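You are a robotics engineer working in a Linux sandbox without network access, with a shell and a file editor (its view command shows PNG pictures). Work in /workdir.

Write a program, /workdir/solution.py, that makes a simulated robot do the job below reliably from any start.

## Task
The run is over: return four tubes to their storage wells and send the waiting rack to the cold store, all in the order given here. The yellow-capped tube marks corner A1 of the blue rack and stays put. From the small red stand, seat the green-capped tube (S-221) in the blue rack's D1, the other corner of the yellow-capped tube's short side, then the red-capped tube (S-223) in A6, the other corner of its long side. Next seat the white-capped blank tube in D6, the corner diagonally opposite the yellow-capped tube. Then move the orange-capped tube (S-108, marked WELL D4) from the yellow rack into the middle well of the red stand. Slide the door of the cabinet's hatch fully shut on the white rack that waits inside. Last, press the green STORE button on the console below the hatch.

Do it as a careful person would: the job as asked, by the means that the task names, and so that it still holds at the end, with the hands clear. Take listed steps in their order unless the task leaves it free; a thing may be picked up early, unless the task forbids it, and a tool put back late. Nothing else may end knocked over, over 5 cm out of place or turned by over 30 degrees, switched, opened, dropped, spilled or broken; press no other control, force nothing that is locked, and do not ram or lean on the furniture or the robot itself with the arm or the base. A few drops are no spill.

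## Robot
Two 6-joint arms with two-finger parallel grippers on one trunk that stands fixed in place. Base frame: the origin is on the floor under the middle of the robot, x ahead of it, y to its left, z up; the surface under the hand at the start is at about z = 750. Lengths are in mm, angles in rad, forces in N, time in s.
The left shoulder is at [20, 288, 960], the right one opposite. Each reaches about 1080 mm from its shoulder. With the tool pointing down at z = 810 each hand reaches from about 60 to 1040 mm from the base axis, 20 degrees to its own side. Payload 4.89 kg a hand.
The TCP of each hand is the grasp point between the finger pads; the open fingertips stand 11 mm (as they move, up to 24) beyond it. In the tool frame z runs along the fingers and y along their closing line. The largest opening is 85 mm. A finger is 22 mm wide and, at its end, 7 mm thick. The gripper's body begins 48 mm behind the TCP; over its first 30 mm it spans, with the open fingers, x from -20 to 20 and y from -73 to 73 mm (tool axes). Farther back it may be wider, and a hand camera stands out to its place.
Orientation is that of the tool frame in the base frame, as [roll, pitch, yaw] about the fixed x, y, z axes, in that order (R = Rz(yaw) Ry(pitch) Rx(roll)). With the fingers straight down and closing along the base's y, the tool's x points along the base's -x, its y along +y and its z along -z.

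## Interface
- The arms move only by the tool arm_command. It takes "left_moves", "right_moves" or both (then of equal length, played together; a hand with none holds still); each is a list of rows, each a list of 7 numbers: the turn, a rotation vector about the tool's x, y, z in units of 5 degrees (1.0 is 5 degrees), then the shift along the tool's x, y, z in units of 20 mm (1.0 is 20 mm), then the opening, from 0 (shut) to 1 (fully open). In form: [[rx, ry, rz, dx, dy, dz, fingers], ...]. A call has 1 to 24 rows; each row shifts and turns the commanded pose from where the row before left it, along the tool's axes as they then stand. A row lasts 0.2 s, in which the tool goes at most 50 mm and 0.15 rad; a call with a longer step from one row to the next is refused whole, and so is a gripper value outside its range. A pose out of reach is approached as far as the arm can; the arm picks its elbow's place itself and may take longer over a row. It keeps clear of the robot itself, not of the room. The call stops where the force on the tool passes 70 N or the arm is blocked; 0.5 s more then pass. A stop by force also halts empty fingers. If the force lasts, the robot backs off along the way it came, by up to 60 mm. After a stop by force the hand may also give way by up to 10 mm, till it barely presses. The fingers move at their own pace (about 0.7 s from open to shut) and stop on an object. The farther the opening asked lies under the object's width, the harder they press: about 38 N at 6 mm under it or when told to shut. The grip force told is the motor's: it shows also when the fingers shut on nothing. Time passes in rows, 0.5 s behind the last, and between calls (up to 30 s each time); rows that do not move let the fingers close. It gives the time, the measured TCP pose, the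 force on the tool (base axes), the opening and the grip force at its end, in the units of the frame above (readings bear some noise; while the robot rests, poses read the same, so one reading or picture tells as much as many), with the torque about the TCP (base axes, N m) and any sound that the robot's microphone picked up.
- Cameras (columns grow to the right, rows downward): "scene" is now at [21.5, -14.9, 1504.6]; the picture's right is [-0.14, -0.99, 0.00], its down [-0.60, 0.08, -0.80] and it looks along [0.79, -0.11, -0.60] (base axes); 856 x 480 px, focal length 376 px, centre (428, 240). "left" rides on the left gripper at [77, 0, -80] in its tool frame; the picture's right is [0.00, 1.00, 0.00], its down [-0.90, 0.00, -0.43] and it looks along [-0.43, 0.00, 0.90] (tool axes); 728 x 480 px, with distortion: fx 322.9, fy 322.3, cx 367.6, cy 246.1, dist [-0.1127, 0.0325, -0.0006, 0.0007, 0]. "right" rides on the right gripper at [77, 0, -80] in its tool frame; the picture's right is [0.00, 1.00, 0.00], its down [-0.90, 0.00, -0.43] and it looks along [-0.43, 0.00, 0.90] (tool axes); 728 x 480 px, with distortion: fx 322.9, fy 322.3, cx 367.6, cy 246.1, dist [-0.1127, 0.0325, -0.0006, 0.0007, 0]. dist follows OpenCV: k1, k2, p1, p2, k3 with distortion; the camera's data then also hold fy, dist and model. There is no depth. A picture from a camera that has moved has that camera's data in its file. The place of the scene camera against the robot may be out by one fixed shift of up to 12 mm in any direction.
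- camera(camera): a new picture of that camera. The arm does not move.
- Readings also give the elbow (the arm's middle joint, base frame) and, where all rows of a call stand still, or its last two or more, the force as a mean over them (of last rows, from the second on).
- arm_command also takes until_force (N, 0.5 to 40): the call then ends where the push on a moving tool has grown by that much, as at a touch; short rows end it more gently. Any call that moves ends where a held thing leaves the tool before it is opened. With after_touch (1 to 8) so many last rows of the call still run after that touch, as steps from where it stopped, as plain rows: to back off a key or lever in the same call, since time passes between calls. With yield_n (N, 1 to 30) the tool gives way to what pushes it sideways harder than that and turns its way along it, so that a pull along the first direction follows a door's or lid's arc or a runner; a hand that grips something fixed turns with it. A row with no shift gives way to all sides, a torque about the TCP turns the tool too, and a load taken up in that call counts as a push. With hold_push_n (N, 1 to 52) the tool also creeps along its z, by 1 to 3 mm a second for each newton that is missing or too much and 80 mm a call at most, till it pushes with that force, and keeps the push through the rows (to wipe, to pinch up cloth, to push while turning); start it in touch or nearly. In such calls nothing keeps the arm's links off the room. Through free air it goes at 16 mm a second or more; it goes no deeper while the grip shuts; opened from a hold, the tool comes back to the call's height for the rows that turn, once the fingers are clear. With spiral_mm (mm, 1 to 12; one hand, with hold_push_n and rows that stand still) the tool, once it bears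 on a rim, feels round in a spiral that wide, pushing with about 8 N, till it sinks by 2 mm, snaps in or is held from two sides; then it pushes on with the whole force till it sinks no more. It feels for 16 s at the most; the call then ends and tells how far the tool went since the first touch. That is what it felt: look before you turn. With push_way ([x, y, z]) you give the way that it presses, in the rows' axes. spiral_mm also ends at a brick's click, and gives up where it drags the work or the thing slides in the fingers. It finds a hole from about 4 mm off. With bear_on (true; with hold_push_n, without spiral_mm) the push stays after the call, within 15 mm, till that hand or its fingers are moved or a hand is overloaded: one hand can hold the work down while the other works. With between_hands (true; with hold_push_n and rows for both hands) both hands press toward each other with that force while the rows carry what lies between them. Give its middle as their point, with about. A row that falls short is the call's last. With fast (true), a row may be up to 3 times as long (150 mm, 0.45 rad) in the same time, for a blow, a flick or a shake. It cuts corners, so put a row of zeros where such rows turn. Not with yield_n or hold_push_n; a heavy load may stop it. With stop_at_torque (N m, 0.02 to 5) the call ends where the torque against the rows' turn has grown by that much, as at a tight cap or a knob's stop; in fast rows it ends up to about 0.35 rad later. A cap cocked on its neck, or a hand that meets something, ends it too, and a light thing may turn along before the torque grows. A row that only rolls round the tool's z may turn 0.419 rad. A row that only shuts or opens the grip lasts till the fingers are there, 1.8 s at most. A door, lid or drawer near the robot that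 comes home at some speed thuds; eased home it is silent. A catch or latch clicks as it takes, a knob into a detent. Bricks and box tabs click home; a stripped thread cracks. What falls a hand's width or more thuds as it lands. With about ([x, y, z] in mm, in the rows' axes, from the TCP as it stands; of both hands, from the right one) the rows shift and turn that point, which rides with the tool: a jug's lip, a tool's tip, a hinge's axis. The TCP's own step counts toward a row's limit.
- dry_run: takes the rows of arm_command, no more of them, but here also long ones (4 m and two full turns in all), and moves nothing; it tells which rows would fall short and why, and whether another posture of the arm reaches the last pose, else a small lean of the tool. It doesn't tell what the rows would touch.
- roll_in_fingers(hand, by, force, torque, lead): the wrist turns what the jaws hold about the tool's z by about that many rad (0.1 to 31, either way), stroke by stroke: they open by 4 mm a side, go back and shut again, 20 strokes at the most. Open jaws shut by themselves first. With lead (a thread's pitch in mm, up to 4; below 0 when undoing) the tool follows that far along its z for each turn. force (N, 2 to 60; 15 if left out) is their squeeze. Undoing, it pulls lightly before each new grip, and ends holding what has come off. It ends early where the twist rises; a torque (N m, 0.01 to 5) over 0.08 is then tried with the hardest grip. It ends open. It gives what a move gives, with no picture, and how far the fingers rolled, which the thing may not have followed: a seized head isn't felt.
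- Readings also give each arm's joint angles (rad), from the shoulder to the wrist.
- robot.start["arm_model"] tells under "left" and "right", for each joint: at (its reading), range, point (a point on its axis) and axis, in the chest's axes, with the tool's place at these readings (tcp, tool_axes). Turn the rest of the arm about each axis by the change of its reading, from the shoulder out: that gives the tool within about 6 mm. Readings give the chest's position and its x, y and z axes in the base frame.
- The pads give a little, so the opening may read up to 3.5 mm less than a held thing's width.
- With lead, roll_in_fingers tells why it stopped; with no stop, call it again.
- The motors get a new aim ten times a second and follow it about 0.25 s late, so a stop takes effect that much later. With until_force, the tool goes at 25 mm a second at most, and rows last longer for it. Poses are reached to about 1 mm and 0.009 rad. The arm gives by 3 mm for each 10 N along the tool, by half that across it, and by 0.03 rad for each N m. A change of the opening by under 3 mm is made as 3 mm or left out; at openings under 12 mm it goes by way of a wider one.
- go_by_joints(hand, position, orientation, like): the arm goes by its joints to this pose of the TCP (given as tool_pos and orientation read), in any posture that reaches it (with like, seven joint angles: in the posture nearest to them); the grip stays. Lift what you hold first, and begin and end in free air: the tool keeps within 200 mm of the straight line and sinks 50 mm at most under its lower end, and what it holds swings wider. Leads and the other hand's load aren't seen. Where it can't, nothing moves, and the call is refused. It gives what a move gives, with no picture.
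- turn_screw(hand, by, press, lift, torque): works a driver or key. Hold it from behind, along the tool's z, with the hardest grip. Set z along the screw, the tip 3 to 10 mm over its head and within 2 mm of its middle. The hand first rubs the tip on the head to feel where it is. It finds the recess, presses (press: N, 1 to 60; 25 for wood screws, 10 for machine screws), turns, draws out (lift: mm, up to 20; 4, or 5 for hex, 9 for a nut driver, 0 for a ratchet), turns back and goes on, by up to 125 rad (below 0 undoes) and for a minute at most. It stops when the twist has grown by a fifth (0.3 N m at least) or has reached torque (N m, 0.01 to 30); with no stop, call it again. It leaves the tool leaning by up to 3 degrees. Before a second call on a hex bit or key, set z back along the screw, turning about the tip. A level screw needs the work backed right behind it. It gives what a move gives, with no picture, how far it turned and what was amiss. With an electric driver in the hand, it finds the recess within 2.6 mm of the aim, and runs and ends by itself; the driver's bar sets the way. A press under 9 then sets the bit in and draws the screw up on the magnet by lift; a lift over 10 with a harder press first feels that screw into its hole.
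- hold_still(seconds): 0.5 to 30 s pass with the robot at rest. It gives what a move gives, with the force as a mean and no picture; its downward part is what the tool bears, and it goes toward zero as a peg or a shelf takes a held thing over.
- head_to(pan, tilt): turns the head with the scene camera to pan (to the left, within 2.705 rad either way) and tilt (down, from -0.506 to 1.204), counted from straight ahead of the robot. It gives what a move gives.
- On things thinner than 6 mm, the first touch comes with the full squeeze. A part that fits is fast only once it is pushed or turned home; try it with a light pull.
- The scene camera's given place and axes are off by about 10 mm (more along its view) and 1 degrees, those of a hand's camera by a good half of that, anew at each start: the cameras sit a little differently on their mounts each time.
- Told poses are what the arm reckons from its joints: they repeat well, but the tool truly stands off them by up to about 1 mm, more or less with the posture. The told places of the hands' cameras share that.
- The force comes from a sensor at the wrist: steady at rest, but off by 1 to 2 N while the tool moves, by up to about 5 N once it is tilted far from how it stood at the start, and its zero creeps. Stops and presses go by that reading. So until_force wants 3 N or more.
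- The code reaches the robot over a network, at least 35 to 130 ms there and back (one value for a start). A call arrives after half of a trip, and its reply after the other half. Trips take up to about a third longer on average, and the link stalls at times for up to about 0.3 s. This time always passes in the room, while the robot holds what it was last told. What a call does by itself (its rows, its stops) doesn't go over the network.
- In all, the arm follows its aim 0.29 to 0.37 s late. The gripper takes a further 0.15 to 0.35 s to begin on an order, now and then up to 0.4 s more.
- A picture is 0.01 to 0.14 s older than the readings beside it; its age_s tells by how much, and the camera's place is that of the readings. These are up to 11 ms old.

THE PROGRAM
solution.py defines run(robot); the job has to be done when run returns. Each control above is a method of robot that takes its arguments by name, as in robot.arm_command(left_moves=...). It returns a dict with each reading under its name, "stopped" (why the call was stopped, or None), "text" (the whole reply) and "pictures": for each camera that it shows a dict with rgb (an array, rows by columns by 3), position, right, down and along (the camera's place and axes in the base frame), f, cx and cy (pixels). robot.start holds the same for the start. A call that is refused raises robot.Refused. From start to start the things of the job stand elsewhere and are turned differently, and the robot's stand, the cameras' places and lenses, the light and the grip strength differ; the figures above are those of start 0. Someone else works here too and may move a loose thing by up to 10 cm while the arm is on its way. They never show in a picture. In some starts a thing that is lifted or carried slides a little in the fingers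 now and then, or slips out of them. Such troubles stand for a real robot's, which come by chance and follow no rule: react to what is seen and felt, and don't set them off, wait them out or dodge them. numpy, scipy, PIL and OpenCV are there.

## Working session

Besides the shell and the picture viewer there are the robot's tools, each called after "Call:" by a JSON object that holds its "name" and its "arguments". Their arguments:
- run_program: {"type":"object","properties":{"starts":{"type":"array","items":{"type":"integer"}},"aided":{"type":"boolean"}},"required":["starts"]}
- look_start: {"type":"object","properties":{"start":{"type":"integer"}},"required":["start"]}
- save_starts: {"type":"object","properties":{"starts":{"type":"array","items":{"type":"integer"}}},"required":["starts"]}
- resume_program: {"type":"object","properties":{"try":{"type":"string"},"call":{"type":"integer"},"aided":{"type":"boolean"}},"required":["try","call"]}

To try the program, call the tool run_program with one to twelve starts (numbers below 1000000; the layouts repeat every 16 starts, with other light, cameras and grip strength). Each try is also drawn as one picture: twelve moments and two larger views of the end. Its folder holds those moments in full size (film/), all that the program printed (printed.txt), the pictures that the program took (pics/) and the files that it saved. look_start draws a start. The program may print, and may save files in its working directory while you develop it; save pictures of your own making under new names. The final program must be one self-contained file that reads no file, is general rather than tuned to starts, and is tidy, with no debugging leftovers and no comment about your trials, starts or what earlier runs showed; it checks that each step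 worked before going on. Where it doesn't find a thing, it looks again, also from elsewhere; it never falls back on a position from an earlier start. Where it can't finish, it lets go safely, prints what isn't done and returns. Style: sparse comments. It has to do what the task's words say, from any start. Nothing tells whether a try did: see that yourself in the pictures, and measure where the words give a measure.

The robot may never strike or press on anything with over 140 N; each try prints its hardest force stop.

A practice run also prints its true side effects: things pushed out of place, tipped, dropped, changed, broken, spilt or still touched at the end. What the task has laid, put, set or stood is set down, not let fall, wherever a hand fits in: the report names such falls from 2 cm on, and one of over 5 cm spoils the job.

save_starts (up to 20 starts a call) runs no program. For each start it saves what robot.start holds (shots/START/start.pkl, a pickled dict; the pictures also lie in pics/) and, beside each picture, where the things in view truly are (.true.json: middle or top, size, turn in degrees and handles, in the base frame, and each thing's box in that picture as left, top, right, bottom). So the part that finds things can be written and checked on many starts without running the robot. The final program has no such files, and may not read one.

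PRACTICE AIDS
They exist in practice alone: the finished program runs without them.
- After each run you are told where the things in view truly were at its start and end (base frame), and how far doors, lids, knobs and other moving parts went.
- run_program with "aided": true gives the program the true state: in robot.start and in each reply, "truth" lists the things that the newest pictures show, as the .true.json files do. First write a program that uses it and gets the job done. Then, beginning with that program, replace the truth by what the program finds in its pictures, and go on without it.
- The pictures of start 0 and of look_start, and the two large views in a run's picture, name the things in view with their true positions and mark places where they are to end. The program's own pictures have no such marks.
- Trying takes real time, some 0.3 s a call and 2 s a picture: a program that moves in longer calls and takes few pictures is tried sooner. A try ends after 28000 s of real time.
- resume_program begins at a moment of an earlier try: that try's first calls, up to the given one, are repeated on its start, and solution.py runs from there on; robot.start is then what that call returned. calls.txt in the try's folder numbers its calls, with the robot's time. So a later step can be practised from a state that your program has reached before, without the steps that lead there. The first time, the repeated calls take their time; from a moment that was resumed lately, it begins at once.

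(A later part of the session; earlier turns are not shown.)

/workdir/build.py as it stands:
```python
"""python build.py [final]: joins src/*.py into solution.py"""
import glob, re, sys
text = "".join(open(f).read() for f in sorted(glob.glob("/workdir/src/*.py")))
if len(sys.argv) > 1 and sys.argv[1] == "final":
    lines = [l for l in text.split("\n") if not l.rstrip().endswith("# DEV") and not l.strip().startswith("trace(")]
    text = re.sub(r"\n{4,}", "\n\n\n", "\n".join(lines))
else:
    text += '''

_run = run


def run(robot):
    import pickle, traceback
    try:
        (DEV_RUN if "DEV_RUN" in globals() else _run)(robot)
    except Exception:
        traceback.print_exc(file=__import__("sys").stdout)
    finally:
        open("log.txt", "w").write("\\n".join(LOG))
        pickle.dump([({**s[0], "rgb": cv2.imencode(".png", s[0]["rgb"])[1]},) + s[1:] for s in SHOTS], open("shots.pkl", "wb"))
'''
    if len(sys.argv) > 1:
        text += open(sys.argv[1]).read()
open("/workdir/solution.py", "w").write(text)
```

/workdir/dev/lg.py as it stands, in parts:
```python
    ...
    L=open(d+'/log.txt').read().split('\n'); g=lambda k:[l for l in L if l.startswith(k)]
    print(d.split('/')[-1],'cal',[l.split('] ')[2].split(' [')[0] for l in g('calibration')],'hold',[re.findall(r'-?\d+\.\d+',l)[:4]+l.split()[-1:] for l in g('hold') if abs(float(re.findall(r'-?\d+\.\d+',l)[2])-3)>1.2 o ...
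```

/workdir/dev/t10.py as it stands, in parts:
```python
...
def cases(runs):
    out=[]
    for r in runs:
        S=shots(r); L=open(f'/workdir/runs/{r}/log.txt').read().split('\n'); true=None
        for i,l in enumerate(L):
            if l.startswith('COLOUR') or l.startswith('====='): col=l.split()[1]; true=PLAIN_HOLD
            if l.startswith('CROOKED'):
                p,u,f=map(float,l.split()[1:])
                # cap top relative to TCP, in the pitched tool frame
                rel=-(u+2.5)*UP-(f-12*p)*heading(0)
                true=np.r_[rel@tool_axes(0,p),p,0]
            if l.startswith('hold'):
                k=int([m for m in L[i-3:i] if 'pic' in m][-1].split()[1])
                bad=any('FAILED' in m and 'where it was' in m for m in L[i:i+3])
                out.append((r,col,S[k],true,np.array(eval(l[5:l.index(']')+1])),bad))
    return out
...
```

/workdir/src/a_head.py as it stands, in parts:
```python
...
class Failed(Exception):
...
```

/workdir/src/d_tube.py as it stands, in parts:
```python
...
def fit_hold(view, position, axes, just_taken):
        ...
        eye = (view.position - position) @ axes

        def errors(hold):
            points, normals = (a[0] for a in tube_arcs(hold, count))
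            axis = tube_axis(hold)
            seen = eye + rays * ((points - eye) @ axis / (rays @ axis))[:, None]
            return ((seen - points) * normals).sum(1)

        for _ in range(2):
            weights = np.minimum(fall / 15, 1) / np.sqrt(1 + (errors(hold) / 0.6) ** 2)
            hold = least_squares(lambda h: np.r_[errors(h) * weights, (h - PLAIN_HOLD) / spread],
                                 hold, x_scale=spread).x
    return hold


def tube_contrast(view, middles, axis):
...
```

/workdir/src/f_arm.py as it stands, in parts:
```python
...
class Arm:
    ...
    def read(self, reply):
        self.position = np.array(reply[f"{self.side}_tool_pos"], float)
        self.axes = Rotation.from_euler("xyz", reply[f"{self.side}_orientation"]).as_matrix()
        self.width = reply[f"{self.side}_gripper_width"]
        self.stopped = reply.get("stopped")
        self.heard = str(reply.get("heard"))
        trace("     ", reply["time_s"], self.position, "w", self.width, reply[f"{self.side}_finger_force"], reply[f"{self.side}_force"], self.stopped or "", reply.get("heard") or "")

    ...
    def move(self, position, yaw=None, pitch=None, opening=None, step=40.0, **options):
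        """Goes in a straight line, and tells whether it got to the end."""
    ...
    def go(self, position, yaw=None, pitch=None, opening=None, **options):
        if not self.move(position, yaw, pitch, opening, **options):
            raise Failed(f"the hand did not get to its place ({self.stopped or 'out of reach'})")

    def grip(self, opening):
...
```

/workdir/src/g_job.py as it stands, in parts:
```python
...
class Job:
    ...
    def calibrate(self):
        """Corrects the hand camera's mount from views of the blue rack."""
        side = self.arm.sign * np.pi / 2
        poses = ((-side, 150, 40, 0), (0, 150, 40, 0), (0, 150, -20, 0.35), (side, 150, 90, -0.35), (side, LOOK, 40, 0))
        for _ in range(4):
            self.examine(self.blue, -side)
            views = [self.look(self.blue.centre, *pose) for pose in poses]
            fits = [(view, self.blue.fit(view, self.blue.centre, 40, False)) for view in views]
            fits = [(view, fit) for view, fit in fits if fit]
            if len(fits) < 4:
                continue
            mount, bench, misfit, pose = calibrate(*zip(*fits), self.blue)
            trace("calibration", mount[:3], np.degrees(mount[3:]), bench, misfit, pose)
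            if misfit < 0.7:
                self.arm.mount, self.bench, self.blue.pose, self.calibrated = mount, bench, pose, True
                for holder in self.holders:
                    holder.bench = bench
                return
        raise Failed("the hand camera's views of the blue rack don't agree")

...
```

```bash
cd /workdir && python - <<'E'
def sub(p,a,b):
    s=open(p).read(); assert s.count(a)==1,(p,a); open(p,'w').write(s.replace(a,b))
sub('src/f_arm.py','''        if not self.move(position, yaw, pitch, opening, **options):
            raise Failed(f"the hand did not get to its place ({self.stopped or 'out of reach'})")
''','''        for _ in range(2):
            if self.move(position, yaw, pitch, opening, **options):
                return
            if self.stopped:
                break
        raise Failed(f"the hand did not get to its place ({self.stopped or 'out of reach'})")
''')
import glob,re,numpy as np
for d in sorted(glob.glob('runs/019_*')):
    L=open(d+'/log.txt').read().split('\n'); g=lambda k:[l for l in L if l.startswith(k)]
    caps=[(l.split()[-4],)+tuple(map(float,re.findall(r'\d+\.\d+',l))) for l in g('cap')]
    fits=[re.findall(r'-?\d+\.?\d*',l.split('] ')[1]) for l in g('  fit')]
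    f=np.array(fits,float)
    print(d[9:].ljust(12),'cal',[l.split('] ')[2].split(' [')[0] for l in g('calibration')],'cap min',min((c[2],c[0]) for c in caps),'2nd',max((c[1],c[0]) for c in caps),
      'fit',np.round((f[:,0]/f[:,1]).min(),2),f[:,2].min(),f[:,3].min(),'plate',[l.split()[1] for l in g('plate')],[l[6:] for l in g('shut?')],'pics',len(g('   pic')))
E
```

```text
start104007  cal ['750.13 0.4'] cap min (1.0, 'green') 2nd (0.27, 'white') fit 0.66 22.78 0.85 plate ['0.95', '0.92'] ['True -1.97 -5.0'] pics 36
start115208  cal ['750.49 0.32'] cap min (1.0, 'green') 2nd (0.53, 'white') fit 0.77 12.0 0.82 plate ['0.92', '0.91'] ['True -1.4 -5.0'] pics 36
start126409  cal ['750.11 0.36'] cap min (1.0, 'green') 2nd (0.5, 'white') fit 0.74 13.02 0.88 plate ['0.93', '0.91'] ['True -1.13 -6.0'] pics 36
start137610  cal ['749.54 0.39'] cap min (1.0, 'green') 2nd (0.6, 'white') fit 0.76 17.08 0.87 plate ['0.92', '0.92'] ['True -1.41 -5.0'] pics 36
start148811  cal ['749.83 0.36'] cap min (1.0, 'green') 2nd (0.57, 'white') fit 0.76 15.94 0.89 plate ['0.97', '0.91'] ['True -2.68 -4.0'] pics 36
start2400    cal ['749.7 0.32'] cap min (1.0, 'green') 2nd (0.57, 'white') fit 0.77 19.73 0.88 plate ['0.93', '0.91'] ['True -2.38 -5.0'] pics 36
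start36801   cal ['749.34 0.39'] cap min (1.0, 'green') 2nd (0.57, 'white') fit 0.76 19.58 0.89 plate ['0.95', '0.89'] ['True -2.45 -4.0'] pics 36
start48002   cal ['749.44 0.32'] cap min (1.0, 'green') 2nd (0.63, 'white') fit 0.69 16.44 0.65 plate ['0.96', '0.89'] ['True -1.08 -6.0'] pics 36
start59203   cal ['750.59 0.29'] cap min (1.0, 'green') 2nd (0.57, 'white') fit 0.75 18.27 0.83 plate ['0.95', '0.9'] ['True -1.07 -5.0'] pics 38
start70404   cal ['750.13 0.3'] cap min (1.0, 'green') 2nd (0.7, 'white') fit 0.72 17.08 0.76 plate ['0.92', '0.9'] ['True -2.57 -5.0'] pics 37
start81605   cal ['749.55 0.34'] cap min (1.0, 'green') 2nd (0.67, 'white') fit 0.75 18.29 0.91 plate ['0.97', '0.92'] ['True -1.26 -6.0'] pics 36
start92806   cal ['750.48 0.38'] cap min (1.0, 'green') 2nd (0.57, 'white') fit 0.7 16.31 0.8 plate ['0.9', '0.91'] ['True -1.72 -5.0'] pics 39
```

```bash
cd /workdir && for s in 59203 70404 92806; do echo == $s; grep -vE "^      " runs/019_start$s/log.txt | cut -c1-110 | awk '/^   pic/{p=$0;n++; if(last=="pic") print "  (no fit after " prev ")"; last="pic"; prev=$0; next} {last="x"} /^  fit/{split($0,a,"] "); split(a[2],b," "); if (b[1]<0.6*b[2] || b[4]<0.7) print prev,$0} /^=====/{print prev,$0}' ; done; echo; grep -vE "^      " runs/019_start92806/log.txt | cut -c1-100 | head -32
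```

```text
== 59203
 ===== find the racks
  (no fit after    pic 1)
  (no fit after    pic 2)
  (no fit after    pic 3)
  (no fit after    pic 4)
  (no fit after    pic 6)
  (no fit after    pic 7)
   pic 8 ===== green tube to D1
   pic 14 ===== red tube to A6
   pic 19 ===== white tube to D6
   pic 24 ===== orange tube to the stand
   pic 30 ===== shut the hatch
  (no fit after    pic 31)
  (no fit after    pic 33)
   pic 35 ===== press STORE
  (no fit after    pic 36)
== 70404
 ===== find the racks
  (no fit after    pic 1)
  (no fit after    pic 2)
  (no fit after    pic 3)
  (no fit after    pic 4)
  (no fit after    pic 6)
  (no fit after    pic 7)
   pic 8 ===== green tube to D1
   pic 13 ===== red tube to A6
   pic 18 ===== white tube to D6
   pic 23 ===== orange tube to the stand
   pic 29 ===== shut the hatch
  (no fit after    pic 30)
  (no fit after    pic 32)
   pic 34 ===== press STORE
  (no fit after    pic 35)
== 92806
 ===== find the racks
  (no fit after    pic 2)
  (no fit after    pic 3)
  (no fit after    pic 4)
  (no fit after    pic 5)
  (no fit after    pic 7)
  (no fit after    pic 8)
   pic 9 ===== green tube to D1
   pic 15 ===== red tube to A6
   pic 20 ===== white tube to D6
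   pic 25 ===== orange tube to the stand
   pic 31 ===== shut the hatch
  (no fit after    pic 32)
  (no fit after    pic 34)
   pic 36 ===== press STORE
  (no fit after    pic 37)

===== find the racks
hatch [1039.81, 101.14, 1265.21] 0.27 0.35 0.62
spots [512.91, -48.9, 0.0] [564.44, 107.31, 0.0] [426.51, 164.77, 0.0]
   pic 0
  fit blue rack [560.92, -34.1, 1.25, 1.43] 508 519 248.0 1.0
   pic 1
  fit blue rack [561.07, -33.54, 1.25, 1.31] 560 590 251.29 0.88
   pic 2
   pic 3
   pic 4
   pic 5
   pic 6
  fit blue rack [560.82, -33.48, 1.25, 1.69] 559 590 253.29 0.87
  fit blue rack [551.15, -28.24, 1.25, 1.47] 579 590 268.29 1.0
  fit blue rack [550.66, -28.42, 1.25, 0.75] 568 590 265.53 1.0
  fit blue rack [546.21, -37.9, 1.25, 2.38] 548 590 247.14 0.83
  fit blue rack [545.91, -37.79, 1.25, 1.47] 573 590 272.33 0.94
calibration [-8.63, 0.66, 1.7] [-0.28, 0.34, 0.01] 750.48 0.38 [553.41, -35.78, 1.26]
   pic 7
   pic 8
   pic 9
===== green tube to D1
   pic 10
  fit red stand [468.42, 188.39, -1.58, 0.02] 77 110 19.79 0.85
   pic 11
  fit red stand [468.86, 189.02, -1.57, -0.13] 129 172 32.93 0.94
cap red stand green 0 [0.0, 1.0]
   pic 12
  fit red stand [468.91, 188.72, -1.57, -0.1] 113 154 16.31 0.91
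   pic 13
  fit blue rack [553.58, -36.01, 1.26, -0.03] 560 574 255.99 0.96
cap blue rack yellow 3 [0.0, 1.0]
```

```bash
cd /workdir && python build.py final && rm -rf keep/src_v3 && cp -r src keep/src_v3 && cp solution.py keep/v3_final.py && python - <<'E'
import ast,re,builtins
s=open('/workdir/solution.py').read()
t=ast.parse(s)
# unused locals and undefined names
top={n.name for n in t.body if isinstance(n,(ast.FunctionDef,ast.ClassDef))}|{x.id for n in t.body if isinstance(n,ast.Assign) for x in ast.walk(n) if isinstance(x,ast.Name) and isinstance(x.ctx,ast.Store)}|{(a.asname or a.name) for n in t.body if isinstance(n,(ast.Import,ast.ImportFrom)) for a in n.names}
used={x.id for x in ast.walk(t) if isinstance(x,ast.Name) and isinstance(x.ctx,ast.Load)}
print('unused top',top-used)
for f in ast.walk(t):
    if isinstance(f,ast.FunctionDef):
        st={x.id for x in ast.walk(f) if isinstance(x,ast.Name) and isinstance(x.ctx,ast.Store)}|{a.arg for a in f.args.args}
        ld={x.id for x in ast.walk(f) if isinstance(x,ast.Name) and isinstance(x.ctx,ast.Load)}
        if st-ld-{'_','self'}: print(f.name,st-ld-{'_','self'})
allst={x.id for x in ast.walk(t) if isinstance(x,ast.Name) and isinstance(x.ctx,ast.Store)}|{a.arg for a in ast.walk(t) if isinstance(a,ast.arg)}|{f.name for f in ast.walk(t) if isinstance(f,ast.FunctionDef)}
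print('undefined',used-allst-top-set(dir(builtins)))
print(max(len(l) for l in s.split('\n')), len(s.split('\n')))
E
grep -nE "DEV|trace|open\(|pickle|truth|LOG|SHOTS" solution.py; grep -nE "^\s*#" solution.py; sed -n 38,56p solution.py; tail -25 solution.py
```

```text
unused top set()
undefined {'failure'}
120 1135
12:# Sizes in mm.
23:# Hue range in degrees and saturation range.
94:# ---------------------------------------------------------------- pictures
200:# ---------------------------------------------------------------- racks and stand
349:# ---------------------------------------------------------------- tubes
360:        # The holder's own face can pass for a cap, but an empty well is dark.
366:# A hold is the tool-frame x, y, z of a held tube's cap top, the tube's lean and its side lean.
371:# Arcs of a held tube: distance from the cap's top, radius, side (+1 faces the camera).
473:# ---------------------------------------------------------------- hatch and console
595:# ---------------------------------------------------------------- arm
694:# ---------------------------------------------------------------- the job
696:# Heights of the TCP over the bench.
772:    # ------------------------------------------------------------ finding
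836:    # ------------------------------------------------------------ tubes
895:            # Pictures tell least along the line of sight; the touch on the rim corrects that.
936:    # ------------------------------------------------------------ a dropped tube
1009:    # ------------------------------------------------------------ cabinet
    "blue": (-0.7, -0.3, 1.0),
}


class Failed(Exception):
    pass


class Slipped(Failed):
    pass


def unit(v):
    return np.asarray(v, float) / norm(v, axis=-1, keepdims=True)


def heading(angle):
    return np.array([np.cos(angle), np.sin(angle), 0.0])

                self.set_down(arm.yaw, arm.pitch)
        with suppress(Failed, self.robot.Refused):
            arm.grip(max(arm.opening, (arm.width + 16) / 85 if arm.width < 60 else 1.0))
            arm.move(arm.aim - 70 * arm.aim_axes[:, 2], until_force=15)


def run(robot):
    job = Job(robot)
    steps = [
        ("find the racks", job.prepare),
        ("green tube to D1", lambda: job.transfer("green", job.stand, job.blue, lambda: job.corner_well(1, -1))),
        ("red tube to A6", lambda: job.transfer("red", job.stand, job.blue, lambda: job.corner_well(-1, 1))),
        ("white tube to D6", lambda: job.transfer("white", job.stand, job.blue, lambda: job.corner_well(-1, -1))),
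        ("orange tube to the stand", lambda: job.transfer("orange", job.yellow, job.stand, job.middle_well)),
        ("shut the hatch", job.shut_hatch),
        ("press STORE", job.press_store),
    ]
    for number, (name, step) in enumerate(steps):
        try:
            step()
        except Exception as failure:
            job.let_go()
            print(f"Stopped: {failure}. Not done: {', '.join(name for name, _ in steps[number:])}.")
            return
    print("All steps are done.")
```

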